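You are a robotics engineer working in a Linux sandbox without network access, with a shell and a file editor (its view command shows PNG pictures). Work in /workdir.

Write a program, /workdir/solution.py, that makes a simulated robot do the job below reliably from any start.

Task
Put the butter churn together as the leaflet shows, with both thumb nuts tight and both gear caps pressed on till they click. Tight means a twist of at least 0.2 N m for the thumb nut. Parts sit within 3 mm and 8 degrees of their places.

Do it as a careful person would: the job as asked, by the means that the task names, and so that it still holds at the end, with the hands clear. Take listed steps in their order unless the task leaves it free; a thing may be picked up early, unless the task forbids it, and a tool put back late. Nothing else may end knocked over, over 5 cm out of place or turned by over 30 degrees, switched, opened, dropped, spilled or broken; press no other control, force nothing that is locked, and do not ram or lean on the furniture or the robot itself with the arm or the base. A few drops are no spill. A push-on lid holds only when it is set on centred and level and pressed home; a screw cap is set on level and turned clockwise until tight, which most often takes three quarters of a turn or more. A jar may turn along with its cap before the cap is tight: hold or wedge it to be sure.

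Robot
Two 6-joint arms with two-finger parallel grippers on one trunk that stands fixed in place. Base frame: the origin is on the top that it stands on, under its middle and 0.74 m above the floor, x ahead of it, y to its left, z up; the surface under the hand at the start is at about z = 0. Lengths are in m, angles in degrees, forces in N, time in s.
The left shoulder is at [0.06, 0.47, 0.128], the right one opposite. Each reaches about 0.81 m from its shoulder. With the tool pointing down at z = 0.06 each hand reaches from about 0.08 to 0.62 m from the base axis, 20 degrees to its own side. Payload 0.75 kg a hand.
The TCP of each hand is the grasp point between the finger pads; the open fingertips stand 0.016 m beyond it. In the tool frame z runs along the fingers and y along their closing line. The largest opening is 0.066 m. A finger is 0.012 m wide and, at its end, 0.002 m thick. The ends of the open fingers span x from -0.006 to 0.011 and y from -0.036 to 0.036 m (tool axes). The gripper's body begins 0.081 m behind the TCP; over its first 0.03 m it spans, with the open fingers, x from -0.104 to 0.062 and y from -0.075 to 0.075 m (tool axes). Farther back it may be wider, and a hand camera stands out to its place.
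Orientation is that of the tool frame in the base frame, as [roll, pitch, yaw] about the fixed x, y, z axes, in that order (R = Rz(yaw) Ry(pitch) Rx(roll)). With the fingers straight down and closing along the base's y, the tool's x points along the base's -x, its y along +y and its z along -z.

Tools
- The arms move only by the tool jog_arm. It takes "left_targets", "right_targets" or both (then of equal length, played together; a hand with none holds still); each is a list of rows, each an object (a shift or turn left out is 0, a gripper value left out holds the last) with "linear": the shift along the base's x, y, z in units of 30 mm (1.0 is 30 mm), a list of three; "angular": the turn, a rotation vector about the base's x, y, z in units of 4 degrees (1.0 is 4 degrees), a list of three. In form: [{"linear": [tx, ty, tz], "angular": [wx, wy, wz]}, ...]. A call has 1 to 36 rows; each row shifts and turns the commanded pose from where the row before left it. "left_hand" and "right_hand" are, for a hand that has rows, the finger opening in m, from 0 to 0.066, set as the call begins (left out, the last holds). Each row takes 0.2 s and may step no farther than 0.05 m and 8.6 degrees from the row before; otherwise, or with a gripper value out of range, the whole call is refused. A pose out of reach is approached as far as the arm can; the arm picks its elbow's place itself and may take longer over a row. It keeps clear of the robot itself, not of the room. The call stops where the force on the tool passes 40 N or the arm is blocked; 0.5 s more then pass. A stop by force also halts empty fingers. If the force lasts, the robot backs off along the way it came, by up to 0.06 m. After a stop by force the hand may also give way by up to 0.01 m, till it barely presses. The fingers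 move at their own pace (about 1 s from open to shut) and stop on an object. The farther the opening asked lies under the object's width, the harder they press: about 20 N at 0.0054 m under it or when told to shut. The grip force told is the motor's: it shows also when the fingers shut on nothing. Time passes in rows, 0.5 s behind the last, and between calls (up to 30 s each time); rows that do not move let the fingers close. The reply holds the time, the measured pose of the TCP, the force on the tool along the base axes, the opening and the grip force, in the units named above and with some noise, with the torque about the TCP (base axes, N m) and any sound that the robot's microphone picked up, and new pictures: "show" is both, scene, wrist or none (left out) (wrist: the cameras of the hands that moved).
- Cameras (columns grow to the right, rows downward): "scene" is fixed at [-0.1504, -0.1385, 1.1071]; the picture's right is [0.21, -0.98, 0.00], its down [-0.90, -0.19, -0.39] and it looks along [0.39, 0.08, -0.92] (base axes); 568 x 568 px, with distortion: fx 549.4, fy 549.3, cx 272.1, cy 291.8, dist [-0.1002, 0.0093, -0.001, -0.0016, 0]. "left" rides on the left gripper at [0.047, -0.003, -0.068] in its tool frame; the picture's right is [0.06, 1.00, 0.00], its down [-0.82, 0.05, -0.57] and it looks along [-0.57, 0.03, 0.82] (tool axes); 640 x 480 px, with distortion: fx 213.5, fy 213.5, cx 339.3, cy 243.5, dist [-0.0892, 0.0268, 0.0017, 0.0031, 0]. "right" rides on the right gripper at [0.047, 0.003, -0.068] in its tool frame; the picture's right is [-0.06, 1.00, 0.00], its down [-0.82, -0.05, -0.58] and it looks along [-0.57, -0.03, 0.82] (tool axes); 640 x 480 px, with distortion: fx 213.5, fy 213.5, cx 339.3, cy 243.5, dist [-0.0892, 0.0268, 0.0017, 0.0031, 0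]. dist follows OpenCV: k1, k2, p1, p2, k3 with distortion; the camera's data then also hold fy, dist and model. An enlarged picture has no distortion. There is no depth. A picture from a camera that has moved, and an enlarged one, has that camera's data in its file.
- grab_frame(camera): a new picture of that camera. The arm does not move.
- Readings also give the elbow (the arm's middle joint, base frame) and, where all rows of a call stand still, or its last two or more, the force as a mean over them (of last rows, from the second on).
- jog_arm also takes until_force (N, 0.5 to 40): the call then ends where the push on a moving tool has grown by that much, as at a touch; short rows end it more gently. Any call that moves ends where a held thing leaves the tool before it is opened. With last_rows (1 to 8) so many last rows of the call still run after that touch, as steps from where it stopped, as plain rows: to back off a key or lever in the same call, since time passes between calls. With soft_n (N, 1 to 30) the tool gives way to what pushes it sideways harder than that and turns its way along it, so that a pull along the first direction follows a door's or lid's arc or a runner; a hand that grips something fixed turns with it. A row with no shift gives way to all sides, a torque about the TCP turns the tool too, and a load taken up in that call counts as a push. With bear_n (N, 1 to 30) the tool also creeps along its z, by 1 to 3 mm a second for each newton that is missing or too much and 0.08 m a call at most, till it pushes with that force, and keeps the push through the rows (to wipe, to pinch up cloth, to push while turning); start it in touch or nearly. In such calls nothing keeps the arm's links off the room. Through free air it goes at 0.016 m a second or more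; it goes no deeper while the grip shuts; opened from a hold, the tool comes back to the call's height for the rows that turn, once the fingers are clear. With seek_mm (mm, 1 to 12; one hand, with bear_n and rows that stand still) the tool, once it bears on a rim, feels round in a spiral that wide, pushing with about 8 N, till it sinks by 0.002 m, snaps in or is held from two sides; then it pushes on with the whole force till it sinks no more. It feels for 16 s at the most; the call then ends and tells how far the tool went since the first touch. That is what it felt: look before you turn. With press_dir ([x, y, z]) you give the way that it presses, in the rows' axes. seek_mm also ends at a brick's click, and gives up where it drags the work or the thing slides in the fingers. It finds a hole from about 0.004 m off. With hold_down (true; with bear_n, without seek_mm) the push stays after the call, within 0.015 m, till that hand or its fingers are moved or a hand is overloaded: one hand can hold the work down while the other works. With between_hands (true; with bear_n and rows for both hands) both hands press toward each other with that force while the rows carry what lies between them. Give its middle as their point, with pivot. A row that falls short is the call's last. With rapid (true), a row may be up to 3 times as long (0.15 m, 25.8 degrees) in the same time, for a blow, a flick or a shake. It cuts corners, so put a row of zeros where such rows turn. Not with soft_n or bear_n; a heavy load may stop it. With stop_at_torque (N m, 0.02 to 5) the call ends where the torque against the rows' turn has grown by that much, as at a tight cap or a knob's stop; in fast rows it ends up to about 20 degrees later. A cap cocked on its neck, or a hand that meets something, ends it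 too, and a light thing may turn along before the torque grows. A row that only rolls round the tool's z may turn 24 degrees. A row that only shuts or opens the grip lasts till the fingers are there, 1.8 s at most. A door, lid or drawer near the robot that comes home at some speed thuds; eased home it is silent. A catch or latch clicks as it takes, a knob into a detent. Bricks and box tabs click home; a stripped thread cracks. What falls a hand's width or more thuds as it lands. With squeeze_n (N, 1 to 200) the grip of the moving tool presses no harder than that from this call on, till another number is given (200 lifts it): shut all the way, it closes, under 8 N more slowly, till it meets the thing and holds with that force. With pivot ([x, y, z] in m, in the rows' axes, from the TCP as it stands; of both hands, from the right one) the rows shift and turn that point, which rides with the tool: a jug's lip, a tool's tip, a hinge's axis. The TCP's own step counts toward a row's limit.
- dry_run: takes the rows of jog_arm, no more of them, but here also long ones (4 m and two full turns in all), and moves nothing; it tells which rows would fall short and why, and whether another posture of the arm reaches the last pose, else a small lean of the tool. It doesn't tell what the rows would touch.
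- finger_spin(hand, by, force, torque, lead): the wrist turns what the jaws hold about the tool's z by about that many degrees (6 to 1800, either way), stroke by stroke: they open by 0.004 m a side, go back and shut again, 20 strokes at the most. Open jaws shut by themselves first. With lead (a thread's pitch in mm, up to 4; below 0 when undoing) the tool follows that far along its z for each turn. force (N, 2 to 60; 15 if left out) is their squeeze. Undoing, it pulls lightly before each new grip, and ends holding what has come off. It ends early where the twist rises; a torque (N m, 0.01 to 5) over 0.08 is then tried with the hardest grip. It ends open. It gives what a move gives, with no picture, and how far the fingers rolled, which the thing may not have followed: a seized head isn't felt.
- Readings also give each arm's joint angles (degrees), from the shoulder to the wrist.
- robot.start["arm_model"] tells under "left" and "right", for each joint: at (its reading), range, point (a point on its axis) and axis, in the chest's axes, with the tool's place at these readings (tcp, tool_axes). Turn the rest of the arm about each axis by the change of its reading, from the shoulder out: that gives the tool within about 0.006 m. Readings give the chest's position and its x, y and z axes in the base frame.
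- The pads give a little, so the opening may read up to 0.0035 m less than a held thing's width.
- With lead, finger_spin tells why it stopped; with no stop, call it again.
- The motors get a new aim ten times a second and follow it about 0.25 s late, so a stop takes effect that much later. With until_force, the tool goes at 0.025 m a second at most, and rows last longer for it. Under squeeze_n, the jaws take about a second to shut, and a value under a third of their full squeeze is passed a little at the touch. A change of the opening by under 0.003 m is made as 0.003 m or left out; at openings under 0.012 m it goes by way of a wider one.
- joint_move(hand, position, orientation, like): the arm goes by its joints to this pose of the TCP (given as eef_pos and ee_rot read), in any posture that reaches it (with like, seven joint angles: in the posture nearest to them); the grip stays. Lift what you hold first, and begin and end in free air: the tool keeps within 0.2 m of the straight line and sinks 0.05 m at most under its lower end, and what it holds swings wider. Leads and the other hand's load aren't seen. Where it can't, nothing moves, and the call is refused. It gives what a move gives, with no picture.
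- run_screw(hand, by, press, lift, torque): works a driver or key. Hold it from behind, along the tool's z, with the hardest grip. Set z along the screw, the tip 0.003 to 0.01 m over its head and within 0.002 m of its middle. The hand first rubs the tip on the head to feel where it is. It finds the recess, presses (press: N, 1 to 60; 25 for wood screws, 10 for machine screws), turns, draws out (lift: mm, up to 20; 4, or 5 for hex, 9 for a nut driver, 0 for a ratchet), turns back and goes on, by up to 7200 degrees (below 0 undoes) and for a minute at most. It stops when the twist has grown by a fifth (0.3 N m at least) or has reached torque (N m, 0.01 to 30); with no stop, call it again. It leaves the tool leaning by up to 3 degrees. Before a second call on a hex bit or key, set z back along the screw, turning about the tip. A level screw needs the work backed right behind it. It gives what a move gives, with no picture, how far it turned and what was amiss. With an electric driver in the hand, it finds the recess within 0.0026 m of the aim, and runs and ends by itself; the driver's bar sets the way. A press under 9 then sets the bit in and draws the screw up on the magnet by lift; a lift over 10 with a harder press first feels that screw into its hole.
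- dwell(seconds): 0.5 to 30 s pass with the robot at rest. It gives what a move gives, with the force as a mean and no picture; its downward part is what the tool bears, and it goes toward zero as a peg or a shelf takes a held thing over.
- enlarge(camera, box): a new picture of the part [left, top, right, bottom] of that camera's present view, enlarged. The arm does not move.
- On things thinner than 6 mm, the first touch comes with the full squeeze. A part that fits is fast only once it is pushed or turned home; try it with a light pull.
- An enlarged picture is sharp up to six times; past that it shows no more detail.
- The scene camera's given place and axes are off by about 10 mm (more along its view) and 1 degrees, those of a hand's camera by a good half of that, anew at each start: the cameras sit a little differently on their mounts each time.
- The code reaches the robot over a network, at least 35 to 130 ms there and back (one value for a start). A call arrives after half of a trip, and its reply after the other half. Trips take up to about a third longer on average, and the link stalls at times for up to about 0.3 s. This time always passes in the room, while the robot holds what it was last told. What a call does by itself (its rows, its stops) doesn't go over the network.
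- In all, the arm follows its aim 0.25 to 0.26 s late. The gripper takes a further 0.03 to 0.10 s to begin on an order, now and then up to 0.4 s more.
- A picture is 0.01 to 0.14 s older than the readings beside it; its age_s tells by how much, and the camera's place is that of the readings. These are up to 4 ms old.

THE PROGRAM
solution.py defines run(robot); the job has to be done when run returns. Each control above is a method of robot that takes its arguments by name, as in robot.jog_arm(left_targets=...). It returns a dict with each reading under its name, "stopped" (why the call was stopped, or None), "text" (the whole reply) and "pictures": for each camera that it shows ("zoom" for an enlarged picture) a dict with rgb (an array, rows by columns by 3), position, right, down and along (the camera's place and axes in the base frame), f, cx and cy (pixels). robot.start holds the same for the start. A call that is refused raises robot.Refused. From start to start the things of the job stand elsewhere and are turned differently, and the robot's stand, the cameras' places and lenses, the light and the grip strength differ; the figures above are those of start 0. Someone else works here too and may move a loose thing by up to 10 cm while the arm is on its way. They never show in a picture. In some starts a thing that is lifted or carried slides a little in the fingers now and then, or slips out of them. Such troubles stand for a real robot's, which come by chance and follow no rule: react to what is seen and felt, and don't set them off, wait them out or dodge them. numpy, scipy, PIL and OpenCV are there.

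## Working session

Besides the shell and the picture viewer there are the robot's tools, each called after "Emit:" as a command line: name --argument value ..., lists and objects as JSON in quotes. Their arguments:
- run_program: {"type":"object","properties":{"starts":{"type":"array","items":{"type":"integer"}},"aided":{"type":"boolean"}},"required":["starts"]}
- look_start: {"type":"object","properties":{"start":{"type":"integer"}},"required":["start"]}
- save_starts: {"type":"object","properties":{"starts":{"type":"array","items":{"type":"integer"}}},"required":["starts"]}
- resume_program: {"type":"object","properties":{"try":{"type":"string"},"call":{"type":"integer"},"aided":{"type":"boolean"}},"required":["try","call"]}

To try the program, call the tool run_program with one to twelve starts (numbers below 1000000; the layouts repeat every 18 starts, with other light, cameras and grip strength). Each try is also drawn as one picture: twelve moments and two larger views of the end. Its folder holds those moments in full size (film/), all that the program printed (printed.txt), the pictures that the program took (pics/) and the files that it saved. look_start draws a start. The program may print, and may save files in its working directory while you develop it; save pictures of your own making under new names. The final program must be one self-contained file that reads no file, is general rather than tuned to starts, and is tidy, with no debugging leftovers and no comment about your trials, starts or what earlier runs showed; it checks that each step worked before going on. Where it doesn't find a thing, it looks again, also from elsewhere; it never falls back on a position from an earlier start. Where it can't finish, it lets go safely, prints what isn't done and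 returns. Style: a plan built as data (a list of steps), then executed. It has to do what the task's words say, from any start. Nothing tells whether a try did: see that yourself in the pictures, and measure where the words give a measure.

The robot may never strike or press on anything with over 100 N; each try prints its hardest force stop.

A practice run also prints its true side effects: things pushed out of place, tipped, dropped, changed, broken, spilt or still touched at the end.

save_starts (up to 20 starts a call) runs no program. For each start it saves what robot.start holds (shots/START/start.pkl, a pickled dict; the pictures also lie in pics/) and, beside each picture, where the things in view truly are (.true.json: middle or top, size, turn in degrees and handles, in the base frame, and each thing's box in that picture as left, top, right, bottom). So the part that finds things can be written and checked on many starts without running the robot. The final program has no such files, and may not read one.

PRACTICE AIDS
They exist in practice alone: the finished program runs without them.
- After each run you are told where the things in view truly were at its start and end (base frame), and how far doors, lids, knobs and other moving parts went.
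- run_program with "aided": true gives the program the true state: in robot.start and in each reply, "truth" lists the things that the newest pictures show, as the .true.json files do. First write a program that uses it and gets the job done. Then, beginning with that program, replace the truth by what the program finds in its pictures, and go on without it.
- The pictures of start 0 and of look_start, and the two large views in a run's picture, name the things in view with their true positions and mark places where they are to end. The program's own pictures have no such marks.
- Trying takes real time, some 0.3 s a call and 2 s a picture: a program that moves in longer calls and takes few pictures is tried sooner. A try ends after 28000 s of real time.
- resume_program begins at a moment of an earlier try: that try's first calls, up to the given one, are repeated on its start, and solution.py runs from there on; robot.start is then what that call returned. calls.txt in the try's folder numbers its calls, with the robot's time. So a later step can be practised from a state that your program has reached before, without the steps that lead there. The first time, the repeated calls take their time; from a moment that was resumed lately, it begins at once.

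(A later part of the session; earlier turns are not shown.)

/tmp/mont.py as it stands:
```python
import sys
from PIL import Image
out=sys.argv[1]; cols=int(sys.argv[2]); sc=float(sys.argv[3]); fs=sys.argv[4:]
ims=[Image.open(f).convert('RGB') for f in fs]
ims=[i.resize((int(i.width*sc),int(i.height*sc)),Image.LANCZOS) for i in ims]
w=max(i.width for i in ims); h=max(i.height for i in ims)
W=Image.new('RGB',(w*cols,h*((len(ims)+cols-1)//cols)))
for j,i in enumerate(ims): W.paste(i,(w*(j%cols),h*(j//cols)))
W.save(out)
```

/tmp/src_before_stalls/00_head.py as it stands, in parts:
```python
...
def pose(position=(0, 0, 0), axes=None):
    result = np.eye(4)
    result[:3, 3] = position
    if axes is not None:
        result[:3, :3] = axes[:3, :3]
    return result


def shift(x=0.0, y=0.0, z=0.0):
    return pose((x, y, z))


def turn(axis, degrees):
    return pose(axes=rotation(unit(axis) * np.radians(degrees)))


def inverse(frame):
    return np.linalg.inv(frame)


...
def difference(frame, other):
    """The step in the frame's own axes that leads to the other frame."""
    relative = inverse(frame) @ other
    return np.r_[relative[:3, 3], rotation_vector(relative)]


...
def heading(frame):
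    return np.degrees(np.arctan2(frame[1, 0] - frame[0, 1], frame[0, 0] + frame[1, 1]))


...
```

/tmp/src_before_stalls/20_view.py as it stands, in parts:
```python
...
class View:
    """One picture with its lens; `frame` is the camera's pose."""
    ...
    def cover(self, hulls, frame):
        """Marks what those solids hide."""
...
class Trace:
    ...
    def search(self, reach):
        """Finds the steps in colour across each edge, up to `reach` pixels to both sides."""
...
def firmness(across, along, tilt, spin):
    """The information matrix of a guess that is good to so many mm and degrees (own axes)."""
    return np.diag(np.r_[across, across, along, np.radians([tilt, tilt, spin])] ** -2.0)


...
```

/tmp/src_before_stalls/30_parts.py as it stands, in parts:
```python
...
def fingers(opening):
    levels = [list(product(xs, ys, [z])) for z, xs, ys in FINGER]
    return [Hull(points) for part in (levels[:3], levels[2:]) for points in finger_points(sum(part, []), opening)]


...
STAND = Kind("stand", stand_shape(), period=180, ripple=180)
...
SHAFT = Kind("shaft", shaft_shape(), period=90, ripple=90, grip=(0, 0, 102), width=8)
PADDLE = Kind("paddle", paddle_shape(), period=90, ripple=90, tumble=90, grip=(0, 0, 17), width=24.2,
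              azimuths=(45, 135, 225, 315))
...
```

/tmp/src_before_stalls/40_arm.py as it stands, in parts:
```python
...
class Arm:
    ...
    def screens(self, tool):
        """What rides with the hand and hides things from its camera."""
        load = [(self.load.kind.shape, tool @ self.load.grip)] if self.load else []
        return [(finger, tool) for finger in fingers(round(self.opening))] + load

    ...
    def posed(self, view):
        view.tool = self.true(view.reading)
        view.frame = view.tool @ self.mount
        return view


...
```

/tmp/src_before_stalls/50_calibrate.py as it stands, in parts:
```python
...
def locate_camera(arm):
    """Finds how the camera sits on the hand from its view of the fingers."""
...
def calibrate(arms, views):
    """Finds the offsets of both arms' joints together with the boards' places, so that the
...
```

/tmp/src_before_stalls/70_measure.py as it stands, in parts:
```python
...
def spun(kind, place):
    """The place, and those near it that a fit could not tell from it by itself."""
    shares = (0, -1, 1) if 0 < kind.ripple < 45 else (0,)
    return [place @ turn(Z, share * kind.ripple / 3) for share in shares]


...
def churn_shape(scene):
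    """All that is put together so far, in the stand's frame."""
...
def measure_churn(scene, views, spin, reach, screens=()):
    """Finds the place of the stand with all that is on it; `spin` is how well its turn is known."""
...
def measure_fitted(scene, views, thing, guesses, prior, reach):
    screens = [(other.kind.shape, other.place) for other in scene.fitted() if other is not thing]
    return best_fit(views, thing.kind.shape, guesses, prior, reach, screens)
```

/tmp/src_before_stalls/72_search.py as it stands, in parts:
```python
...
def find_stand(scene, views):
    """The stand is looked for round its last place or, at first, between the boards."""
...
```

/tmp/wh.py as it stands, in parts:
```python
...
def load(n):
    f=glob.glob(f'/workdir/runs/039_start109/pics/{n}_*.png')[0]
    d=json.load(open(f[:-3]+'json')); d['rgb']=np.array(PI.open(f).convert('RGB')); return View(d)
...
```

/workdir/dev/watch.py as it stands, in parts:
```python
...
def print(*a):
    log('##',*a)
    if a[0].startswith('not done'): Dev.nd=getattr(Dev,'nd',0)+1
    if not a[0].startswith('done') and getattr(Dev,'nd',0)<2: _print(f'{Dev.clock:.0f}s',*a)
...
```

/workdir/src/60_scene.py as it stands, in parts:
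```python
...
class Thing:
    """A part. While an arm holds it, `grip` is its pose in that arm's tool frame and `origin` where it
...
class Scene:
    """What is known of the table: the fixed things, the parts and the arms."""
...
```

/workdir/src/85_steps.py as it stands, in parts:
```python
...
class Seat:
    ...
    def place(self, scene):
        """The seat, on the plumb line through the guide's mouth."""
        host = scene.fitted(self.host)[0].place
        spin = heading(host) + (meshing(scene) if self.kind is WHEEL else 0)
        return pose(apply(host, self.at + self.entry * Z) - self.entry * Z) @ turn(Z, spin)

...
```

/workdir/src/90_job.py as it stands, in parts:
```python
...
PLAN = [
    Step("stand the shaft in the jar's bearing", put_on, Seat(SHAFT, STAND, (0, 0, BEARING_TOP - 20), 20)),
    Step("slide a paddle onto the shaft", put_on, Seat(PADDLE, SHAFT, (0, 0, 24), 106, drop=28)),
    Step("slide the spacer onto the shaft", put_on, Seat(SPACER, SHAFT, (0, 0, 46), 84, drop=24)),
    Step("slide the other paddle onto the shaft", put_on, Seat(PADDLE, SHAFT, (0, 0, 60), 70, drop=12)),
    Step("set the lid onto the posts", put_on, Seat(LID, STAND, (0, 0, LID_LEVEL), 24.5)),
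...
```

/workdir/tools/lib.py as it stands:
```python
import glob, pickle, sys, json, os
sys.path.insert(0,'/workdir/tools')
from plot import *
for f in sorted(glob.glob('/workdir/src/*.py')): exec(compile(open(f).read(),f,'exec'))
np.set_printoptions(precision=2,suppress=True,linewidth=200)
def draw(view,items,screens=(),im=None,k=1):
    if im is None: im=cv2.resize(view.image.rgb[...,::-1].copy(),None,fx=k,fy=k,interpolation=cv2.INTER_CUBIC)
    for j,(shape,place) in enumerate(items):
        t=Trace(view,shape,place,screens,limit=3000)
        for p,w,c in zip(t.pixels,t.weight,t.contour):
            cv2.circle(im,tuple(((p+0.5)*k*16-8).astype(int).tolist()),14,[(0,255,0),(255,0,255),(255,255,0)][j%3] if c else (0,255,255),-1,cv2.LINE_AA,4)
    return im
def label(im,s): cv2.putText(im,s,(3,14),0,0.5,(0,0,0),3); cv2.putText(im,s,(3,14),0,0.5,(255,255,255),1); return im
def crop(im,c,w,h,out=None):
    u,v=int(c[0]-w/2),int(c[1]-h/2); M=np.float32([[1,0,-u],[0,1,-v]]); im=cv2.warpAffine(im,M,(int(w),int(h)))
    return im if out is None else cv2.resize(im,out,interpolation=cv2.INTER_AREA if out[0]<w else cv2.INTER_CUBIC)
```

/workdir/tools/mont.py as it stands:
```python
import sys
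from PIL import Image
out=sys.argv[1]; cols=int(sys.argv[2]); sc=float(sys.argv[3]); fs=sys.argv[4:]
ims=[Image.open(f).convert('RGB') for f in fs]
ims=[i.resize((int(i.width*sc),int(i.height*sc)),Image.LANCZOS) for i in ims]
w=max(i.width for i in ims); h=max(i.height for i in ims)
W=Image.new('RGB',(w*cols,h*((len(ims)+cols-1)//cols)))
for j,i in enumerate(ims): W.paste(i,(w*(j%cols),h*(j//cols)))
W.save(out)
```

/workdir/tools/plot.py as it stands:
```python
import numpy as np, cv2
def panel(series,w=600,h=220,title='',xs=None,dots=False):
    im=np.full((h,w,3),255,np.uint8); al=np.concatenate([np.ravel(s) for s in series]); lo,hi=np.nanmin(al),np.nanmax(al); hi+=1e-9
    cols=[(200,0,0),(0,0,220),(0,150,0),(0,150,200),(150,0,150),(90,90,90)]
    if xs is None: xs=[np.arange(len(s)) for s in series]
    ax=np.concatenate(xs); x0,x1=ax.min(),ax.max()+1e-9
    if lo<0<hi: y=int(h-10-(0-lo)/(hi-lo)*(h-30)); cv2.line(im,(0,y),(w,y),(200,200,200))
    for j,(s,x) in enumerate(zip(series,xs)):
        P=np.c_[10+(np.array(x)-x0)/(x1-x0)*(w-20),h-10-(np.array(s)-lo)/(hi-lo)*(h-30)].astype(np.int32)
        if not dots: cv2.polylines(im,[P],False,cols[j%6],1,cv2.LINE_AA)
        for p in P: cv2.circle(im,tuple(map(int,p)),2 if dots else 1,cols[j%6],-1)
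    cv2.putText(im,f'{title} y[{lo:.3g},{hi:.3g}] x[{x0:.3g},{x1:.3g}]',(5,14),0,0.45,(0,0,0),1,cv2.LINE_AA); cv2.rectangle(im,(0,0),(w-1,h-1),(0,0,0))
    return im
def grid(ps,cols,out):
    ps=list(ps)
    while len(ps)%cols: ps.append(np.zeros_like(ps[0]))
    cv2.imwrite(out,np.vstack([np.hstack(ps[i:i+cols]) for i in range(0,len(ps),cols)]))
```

```bash
cd /workdir && cat > tools/redo.py <<'E'
import sys; sys.path.insert(0,'/workdir/tools')
from lib import *
import PIL.Image as PI
class R: pass
def picture(folder,n):
    f=glob.glob(f'{folder}/pics/{n:03d}_*.png')[0]
    d=json.load(open(f[:-3]+'json')); d['rgb']=np.array(PI.open(f).convert('RGB')); return d
def viewer(folder):
    def mk(n,arm,opening=66):
        v=View(picture(folder,n)); v.arm,v.reading=arm,v.frame@inverse(arm.told_mount)
        arm.opening=opening; v.screens=arm.screens(arm.posed(v).tool); return v
    return mk
def rebuilt(folder,start):
    r=R(); r.start=pickle.load(open(f'/workdir/shots/{start}/start.pkl','rb')); scene=Scene(r); mk=viewer(folder)
    names=sorted((int(os.path.basename(f).split('_')[0]),os.path.basename(f).split('_')[1][:-4]) for f in glob.glob(f'{folder}/pics/*.png'))
    names=[x for x in names if x[0]>0]; views=[]; pending=[]
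    for n,k in names:
        if k=='zoom': pending.append(n); continue
        arm=scene.arms[k=='right']
        for z in pending:
            arm.picture=lambda *a,z=z: mk(z,arm); locate_camera(arm); del arm.picture
        pending=[]
        v=mk(n,arm); v.cover(fingers(66),v.tool); v.screens=v.screens[len(fingers(0)):]; views.append(v)
        if len(views)==14: break
    scene.boards,score=calibrate(scene.arms,views)
    return scene,mk,views
E
cat > /tmp/r114.py <<'E'
exec(open('/workdir/tools/redo.py').read())
DEG=np.array([1,1,1,57.3,57.3,57.3])
scene,mk,views=rebuilt('/workdir/runs/042_start114',114)
L,Rr=scene.arms
print([a.mount_score for a in scene.arms],[a.offsets for a in scene.arms])
find_stand(scene,views)
stand=scene.things[0]; print(stand.place[:3,3],heading(stand.place))
pickle.dump([(a.mount,a.offsets,a.flange) for a in scene.arms]+[stand.place],open('/tmp/c114.pkl','wb'))
E
time python3 /tmp/r114.py
```

```text
[np.float64(0.9064772605473905), np.float64(0.916813800871728)] [array([-0.39,  0.21, -0.15,  0.94,  1.2 ,  2.92]), array([ 0.29,  0.27, -0.42, -0.29,  1.4 ,  1.01])]
[318.02  -5.41  -0.66] -93.46139866720023
real	0m16.175s
user	0m14.866s
sys	0m1.244s
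```

```bash
cd /workdir && cat > /tmp/r114b.py <<'E'
exec(open('/workdir/tools/redo.py').read())
DEG=np.array([1,1,1,57.3,57.3,57.3])
r=R(); r.start=pickle.load(open('/workdir/shots/114/start.pkl','rb')); scene=Scene(r); mk=viewer('/workdir/runs/042_start114')
c=pickle.load(open('/tmp/c114.pkl','rb'))
for a,x in zip(scene.arms,c): a.mount,a.offsets,a.flange=x
L,Rr=scene.arms
stand=Thing(STAND,c[2],fitted=True); scene.things=[stand]
SH,PA=PLAN[0].seat,PLAN[1].seat
ims=[]
def look(ns,seat,thing,opening):
    vs=[mk(n,L,opening) for n in ns]; views=vs[:2][::-1]; overview=vs[2]; kind=thing.kind
    def home():
        place = seat.place(scene)
        return place @ turn(Z, heading(inverse(place) @ thing.place))
    measure_churn(scene, [overview, *views], 2, 10, [] if thing.fitted else [(kind.shape, home())])
    print('stand',stand.place[:3,3],heading(stand.place))
    heights = np.linspace(0, seat.entry, 2 + int(seat.entry / 8))
    guesses = [guess for height in heights for guess in spun(kind, shift(z=height) @ home())]
    found = measure_fitted(scene, views, thing, guesses, firmness(1.5, 5, 2, 5), 0)
    print(kind.name,ns,'score',found.score,found.count,difference(home(),found.place)*DEG)
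    for v in vs: ims.append(draw(v,[(kind.shape,found.place),(churn_shape(scene),stand.place)]))
    if kind is PADDLE:
        for s in range(-45,45,9):
            f=measure_fitted(scene, views, thing, [home()@turn(Z,s)], firmness(1.5, 5, 2, 5), 0)
            print('    ',s,round(f.score,2),int(f.count),difference(home(),f.place)*DEG)
    return found
measure_churn(scene,[mk(n,L,8) for n in (75,72)],2,15)
sh=Thing(SHAFT,SH.place(scene)); scene.things.append(sh)
f=look((125,128,129),SH,sh,16); sh.place=pose(f.place[:3,3])@turn(Z,heading(f.place)); sh.fitted=True
print('shaft',heading(sh.place))
sh.place=pose(sh.place[:3,3])@turn(Z,heading(stand.place))
pa=Thing(PADDLE,PA.place(scene)); scene.things.append(pa)
look((218,220,221),PA,pa,32)
look((224,226,228),PA,pa,66)
cv2.imwrite('/tmp/m.png',np.vstack([np.hstack(ims[i:i+3]) for i in range(0,len(ims),3)]))
E
time python3 /tmp/r114b.py
```

```text
stand [318.27  -3.98   2.07] -93.78630371253941
shaft (125, 128, 129) score 0.6413197680622368 526.15 [-0.34 -0.63  0.7  -0.61 -0.36 -3.43]
shaft -97.18515700680713
stand [318.79  -3.1    2.55] -94.211915544732
paddle (218, 220, 221) score 0.18562566164974248 148.85000000000002 [  0.18   1.51 107.31  -0.8    0.18   1.9 ]
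     -45 0.1 325 [  0.09  -0.39   0.16  -1.46  -0.39 -45.02]
     -36 0.11 313 [  0.29  -0.24   0.53  -0.79  -0.67 -33.57]
     -27 0.12 308 [  0.34   0.21  -0.01   0.22  -0.09 -26.26]
     -18 0.16 281 [ -0.99   1.24  -6.22   0.24   1.49 -15.41]
     -9 0.46 297 [ 0.41  0.42 -0.2   0.64 -0.36 -9.43]
     0 0.12 297 [-0.15 -0.91 -4.18 -0.2   1.33 -2.12]
     9 0.12 311 [ 0.12 -0.1  -0.19 -0.29  0.68  7.56]
     18 0.12 322 [ 0.04  0.09 -0.01 -0.08  0.42 16.1 ]
     27 0.1 327 [ 0.22  0.08  0.32 -0.02 -0.23 26.01]
     36 0.1 327 [ 0.18 -0.11  0.21 -0.57 -0.04 36.76]
stand [319.25  -4.21   2.17] -94.67720026785466
paddle (224, 226, 228) score 0.12957890055796512 321.6 [-0.27 -0.25 -3.79  0.61  1.52 -0.76]
     -45 0.12 292 [  0.22  -0.17  -0.2   -0.81   0.2  -44.86]
     -36 0.12 286 [  0.05  -0.17  -0.53  -0.41   0.78 -35.96]
     -27 0.15 289 [  0.06  -0.1   -0.41  -0.35   0.4  -26.6 ]
     -18 0.14 299 [  1.1    0.2   -6.57  -0.98  -0.07 -17.95]
     -9 0.52 313 [  0.89  -0.39  -1.01  -0.95  -0.96 -10.08]
     0 0.13 321 [-0.27 -0.25 -3.79  0.61  1.52 -0.76]
     9 0.14 317 [ 0.43  0.08 -0.93  0.18  0.34  9.35]
     18 0.13 319 [ 0.49 -0.12 -0.49 -0.15  0.12 16.84]
     27 0.12 314 [ 0.35 -0.41 -0.7  -0.62  0.63 26.12]
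     36 0.11 302 [ 0.16 -0.08  0.09 -0.21  0.01 36.06]
real	0m9.360s
user	0m9.406s
sys	0m0.087s
```

View /tmp/m.png

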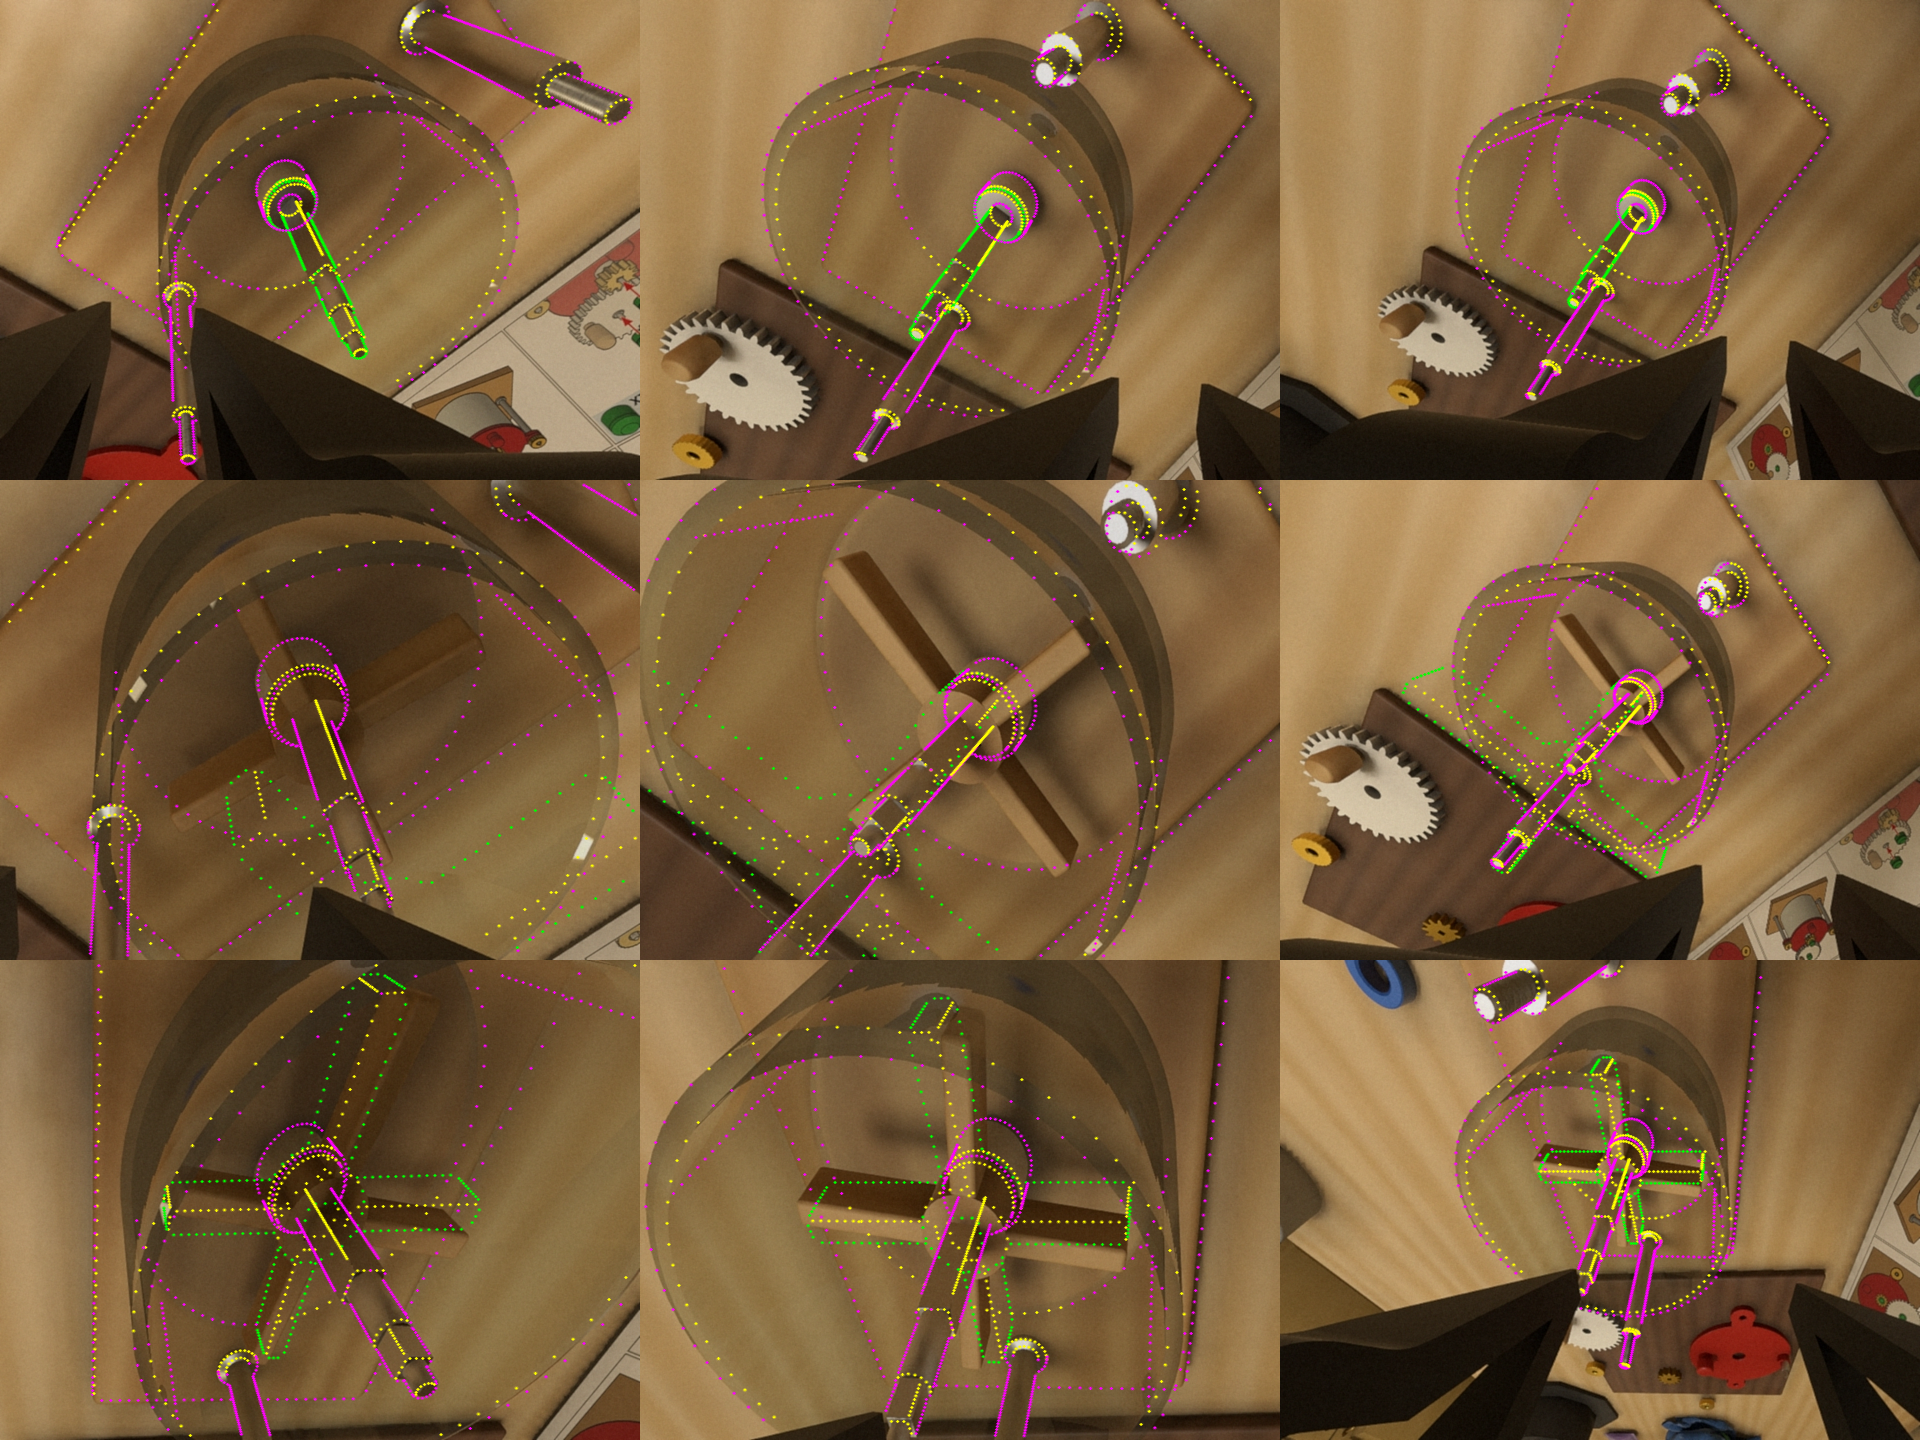

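```bash
cd /workdir && python3 - <<'E'
import glob,re,collections,numpy as np
S=collections.defaultdict(list)
for f in sorted(glob.glob('runs/0{2,3}*/log.txt'.replace('{2,3}','[23]'))):
    if int(f[5:8])<29: continue
    L=open(f).read().split('\n')
    for i,l in enumerate(L):
        m=re.search(r'INSPECT (.*) height (\S+) miss \[(.*?)\]',l)
        if m:
            p=re.search(r's=(\S+) n=(\S+) d= \[(.*?)\]',L[i-1])
            if p: S[m[1]].append((float(p[1]),float(m[2]),np.hypot(*[float(x) for x in m[3].split()][:2]),float(p[3].split()[5]),f[5:-8],i))
for k,v in S.items():
    a=np.array([x[:4] for x in v]); ok=np.isfinite(a[:,1])
    print(k,len(v),'inf',(~ok).sum(),'score pct',np.percentile(a[ok,0],[0,2,10,50]).round(2),'height',np.percentile(a[ok,1],[0,2,50,98,100]).round(1),'miss',np.percentile(a[ok,2],[50,98,100]).round(1),'spin',np.percentile(abs(a[ok,3]),[50,90,98,100]).round(1))
    for x in v:
        if not np.isfinite(x[1]): print('     ',x)
E
grep -h '## setback' runs/0{29,30,32,34,35,36}*/log.txt | sed 's/.*## setback//' | sort | uniq -c | sort -rn | head -50
```

```text
shaft 60 inf 0 score pct [0.55 0.55 0.59 0.63] height [-1.  -0.1  0.6  1.1  1.3] miss [0.5 0.9 1. ] spin [ 1.1  5.4  7.2 10.1]
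paddle 117 inf 1 score pct [0.42 0.46 0.48 0.54] height [-1.5 -1.1 -0.2  0.5 21.6] miss [0.6 1.5 1.8] spin [0.5 1.7 5.7 6.7]
      (0.24, inf, np.float64(1.7262676501632068), -5.4, '030_start23', 54)
spacer 59 inf 0 score pct [0.52 0.57 0.67 0.73] height [-0.7 -0.7  0.3  2.1  2.6] miss [0.7 1.6 1.6] spin [ 3.4  9.  12.2 13.5]
lid 55 inf 4 score pct [0.62 0.62 0.64 0.68] height [-0.8 -0.6  0.4  2.   2.3] miss [1.3 2.3 2.6] spin [0.2 0.5 1.  1. ]
      (0.27, inf, np.float64(4.244997055358224), 1.1, '029_start6', 125)
      (0.7, inf, np.float64(3.0610455730027932), -0.9, '030_start19', 156)
      (0.16, inf, np.float64(1.9026297590440446), 0.2, '032_start42', 102)
      (0.23, inf, np.float64(1.4866068747318506), -2.0, '032_start42', 105)
thumb nut 219 inf 0 score pct [0.46 0.64 0.69 0.75] height [-1.2 -0.4  5.5  8.7 10.3] miss [0.5 2.  2.7] spin [ 0.6  2.7 11.7 12. ]
bushing 45 inf 0 score pct [0.69 0.7  0.72 0.77] height [-0.5 -0.3  0.7  4.   5. ] miss [0.8 1.2 1.2] spin [2.3 5.1 7.2 8.5]
small gear 45 inf 0 score pct [0.8  0.82 0.84 0.89] height [-0.9 -0.5  0.4  2.3  2.6] miss [0.4 1.3 1.3] spin [0.4 1.4 1.8 2. ]
crank wheel 45 inf 0 score pct [0.69 0.7  0.71 0.76] height [-1.4 -1.4 -0.8  0.1  0.4] miss [0.6 1.3 1.8] spin [0.3 0.7 1.3 1.5]
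gear cap 200 inf 1 score pct [0.48 0.59 0.62 0.69] height [-0.9 -0.2  0.8  2.6  3.8] miss [0.3 1.3 1.8] spin [ 2.5  6.6 10.6 14.2]
      (0.17, inf, np.float64(1.7204650534085253), -0.4, '030_start20', 641)
     24  (slide the other paddle onto the shaft): the paddle has tipped in the fingers
     10  (slide a paddle onto the shaft): the paddle is not where it was seen
      9  (slide a paddle onto the shaft): a part slipped out of the left hand
      7  (set the lid onto the posts): the fingers met something beside the lid
      5  (set the crank wheel onto the lid's axle): a part slipped out of the right hand
      4  (slide the other paddle onto the shaft): a part slipped out of the left hand
      3  (slide the spacer onto the shaft): the fingers met something beside the spacer
      3  (slide the other paddle onto the shaft): the paddle is not where it was seen
      3  (slide a paddle onto the shaft): the paddle is not in the fingers
      3  (slide a paddle onto the shaft): the paddle has tipped in the fingers
      3  (set the small gear onto the shaft): a part slipped out of the right hand
      3  (set the other thumb nut onto the right post): the thumb nut is not where it was seen
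      3  (set the other thumb nut onto the right post): a part slipped out of the right hand
      3  (set the other gear cap onto the axle): a part slipped out of the left hand
      3  (set the lid onto the posts): the lid is not on its seat
      3  (set the crank wheel onto the lid's axle): the crank wheel is not where it was seen
      2  (stand the shaft in the jar's bearing): a part slipped out of the left hand
      2  (slide the spacer onto the shaft): the spacer is not where it was seen
      2  (slide the spacer onto the shaft): a part slipped out of the right hand
      2  (slide the bushing into the lid): the bushing is not where it was seen
      2  (slide a paddle onto the shaft): the paddle is not on its seat
      2  (set a thumb nut onto the left post): a part slipped out of the right hand
      1  (tighten the right thumb nut): the stand is not where it was
      1  (tighten the left thumb nut): the thumb nut is not to be seen between the fingers
      1  (tighten the left thumb nut): the stand is not where it was
      1  (slide the spacer onto the shaft): a part slipped out of the left hand
      1  (slide the other paddle onto the shaft): the left arm was stopped: stopped in row 6 (left hand): the force on the tool passed its limit at 45 N (the readings are from after the stop); the commanded pose is now the measured one
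      1  (slide the other paddle onto the shaft): the left arm was stopped: stopped in row 5 (left hand): the force on the tool passed its limit at 58 N (the readings are from after the stop); the commanded pose is now the measured one
      1  (slide the other paddle onto the shaft): the left arm was stopped: stopped in row 5 (left hand): the force on the tool passed its limit at 44 N (the readings are from after the stop); the commanded pose is now the measured one
      1  (slide the other paddle onto the shaft): the left arm was stopped: stopped in row 3 (left hand): the force on the tool passed its limit at 45 N (the readings are from after the stop); the commanded pose is now the measured one
      1  (slide the other paddle onto the shaft): the left arm was stopped: stopped in row 3 (left hand): the force on the tool passed its limit at 44 N (the readings are from after the stop); the commanded pose is now the measured one
      1  (slide the other paddle onto the shaft): the left arm was stopped: stopped in row 3 (left hand): the force on the tool passed its limit at 40 N (the readings are from after the stop); the commanded pose is now the measured one
      1  (slide the other paddle onto the shaft): the left arm was stopped: stopped in row 1 (left hand): the force on the tool passed its limit at 49 N (the readings are from after the stop); the commanded pose is now the measured one
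      1  (slide the other paddle onto the shaft): the fingers met something beside the paddle
      1  (slide the bushing into the lid): a part slipped out of the left hand
      1  (slide a paddle onto the shaft): the paddle sits askew in the fingers
      1  (slide a paddle onto the shaft): the paddle does not go on
      1  (slide a paddle onto the shaft): no hand can bring the paddle to its place
      1  (set the other gear cap onto the axle): the right arm was stopped: stopped in row 1 (right hand): the force on the tool passed its limit at 40 N (the readings are from after the stop); the commanded pose is now the measured one
      1  (set the other gear cap onto the axle): the gear cap is not where it was seen
      1  (set the other gear cap onto the axle): the gear cap is not on its seat
      1  (set the other gear cap onto the axle): the gear cap cannot be made out in the fingers
      1  (set the lid onto the posts): the lid has tipped in the fingers
      1  (set the crank wheel onto the lid's axle): the right arm did not get where it was going
      1  (set a thumb nut onto the left post): the thumb nut is not where it was seen
      1  (set a gear cap onto the shaft): there is no place to look from
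      1  (set a gear cap onto the shaft): a part slipped out of the left hand
```

```bash
cd /workdir && cd runs/042_start114/pics; ls *.png | sort -n | grep zoom | sed -n 42,120p | tr '\n' ' '; python3 ../../../tools/mont.py /tmp/m.png 8 0.33 $(ls *.png | sort -n | grep zoom | sed -n 44,107p)
```

```text
469_zoom.png 496_zoom.png 516_zoom.png 518_zoom.png 523_zoom.png 525_zoom.png 537_zoom.png 540_zoom.png 542_zoom.png 545_zoom.png 547_zoom.png 598_zoom.png 615_zoom.png 632_zoom.png 659_zoom.png 679_zoom.png 710_zoom.png 749_zoom.png 777_zoom.png 797_zoom.png 799_zoom.png 804_zoom.png 806_zoom.png 821_zoom.png 824_zoom.png 826_zoom.png 828_zoom.png 831_zoom.png 875_zoom.png 877_zoom.png 878_zoom.png 881_zoom.png 884_zoom.png 885_zoom.png 888_zoom.png 890_zoom.png 894_zoom.png 896_zoom.png 911_zoom.png 914_zoom.png 916_zoom.png 918_zoom.png 920_zoom.png 958_zoom.png 961_zoom.png 962_zoom.png 965_zoom.png 967_zoom.png 968_zoom.png 971_zoom.png 973_zoom.png 991_zoom.png 996_zoom.png 998_zoom.png 1000_zoom.png 1002_zoom.png 1050_zoom.png 1052_zoom.png 1053_zoom.png 1056_zoom.png 1059_zoom.png 1060_zoom.png 1063_zoom.png 1065_zoom.png 1078_zoom.png 1081_zoom.png 1083_zoom.png 1085_zoom.png 1087_zoom.png 1139_zoom.png 1155_zoom.png 1176_zoom.png 1192_zoom.png 1213_zoom.png 1230_zoom.png 1258_zoom.png 1289_zoom.png 1314_zoom.png 1316_zoom.png 
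```

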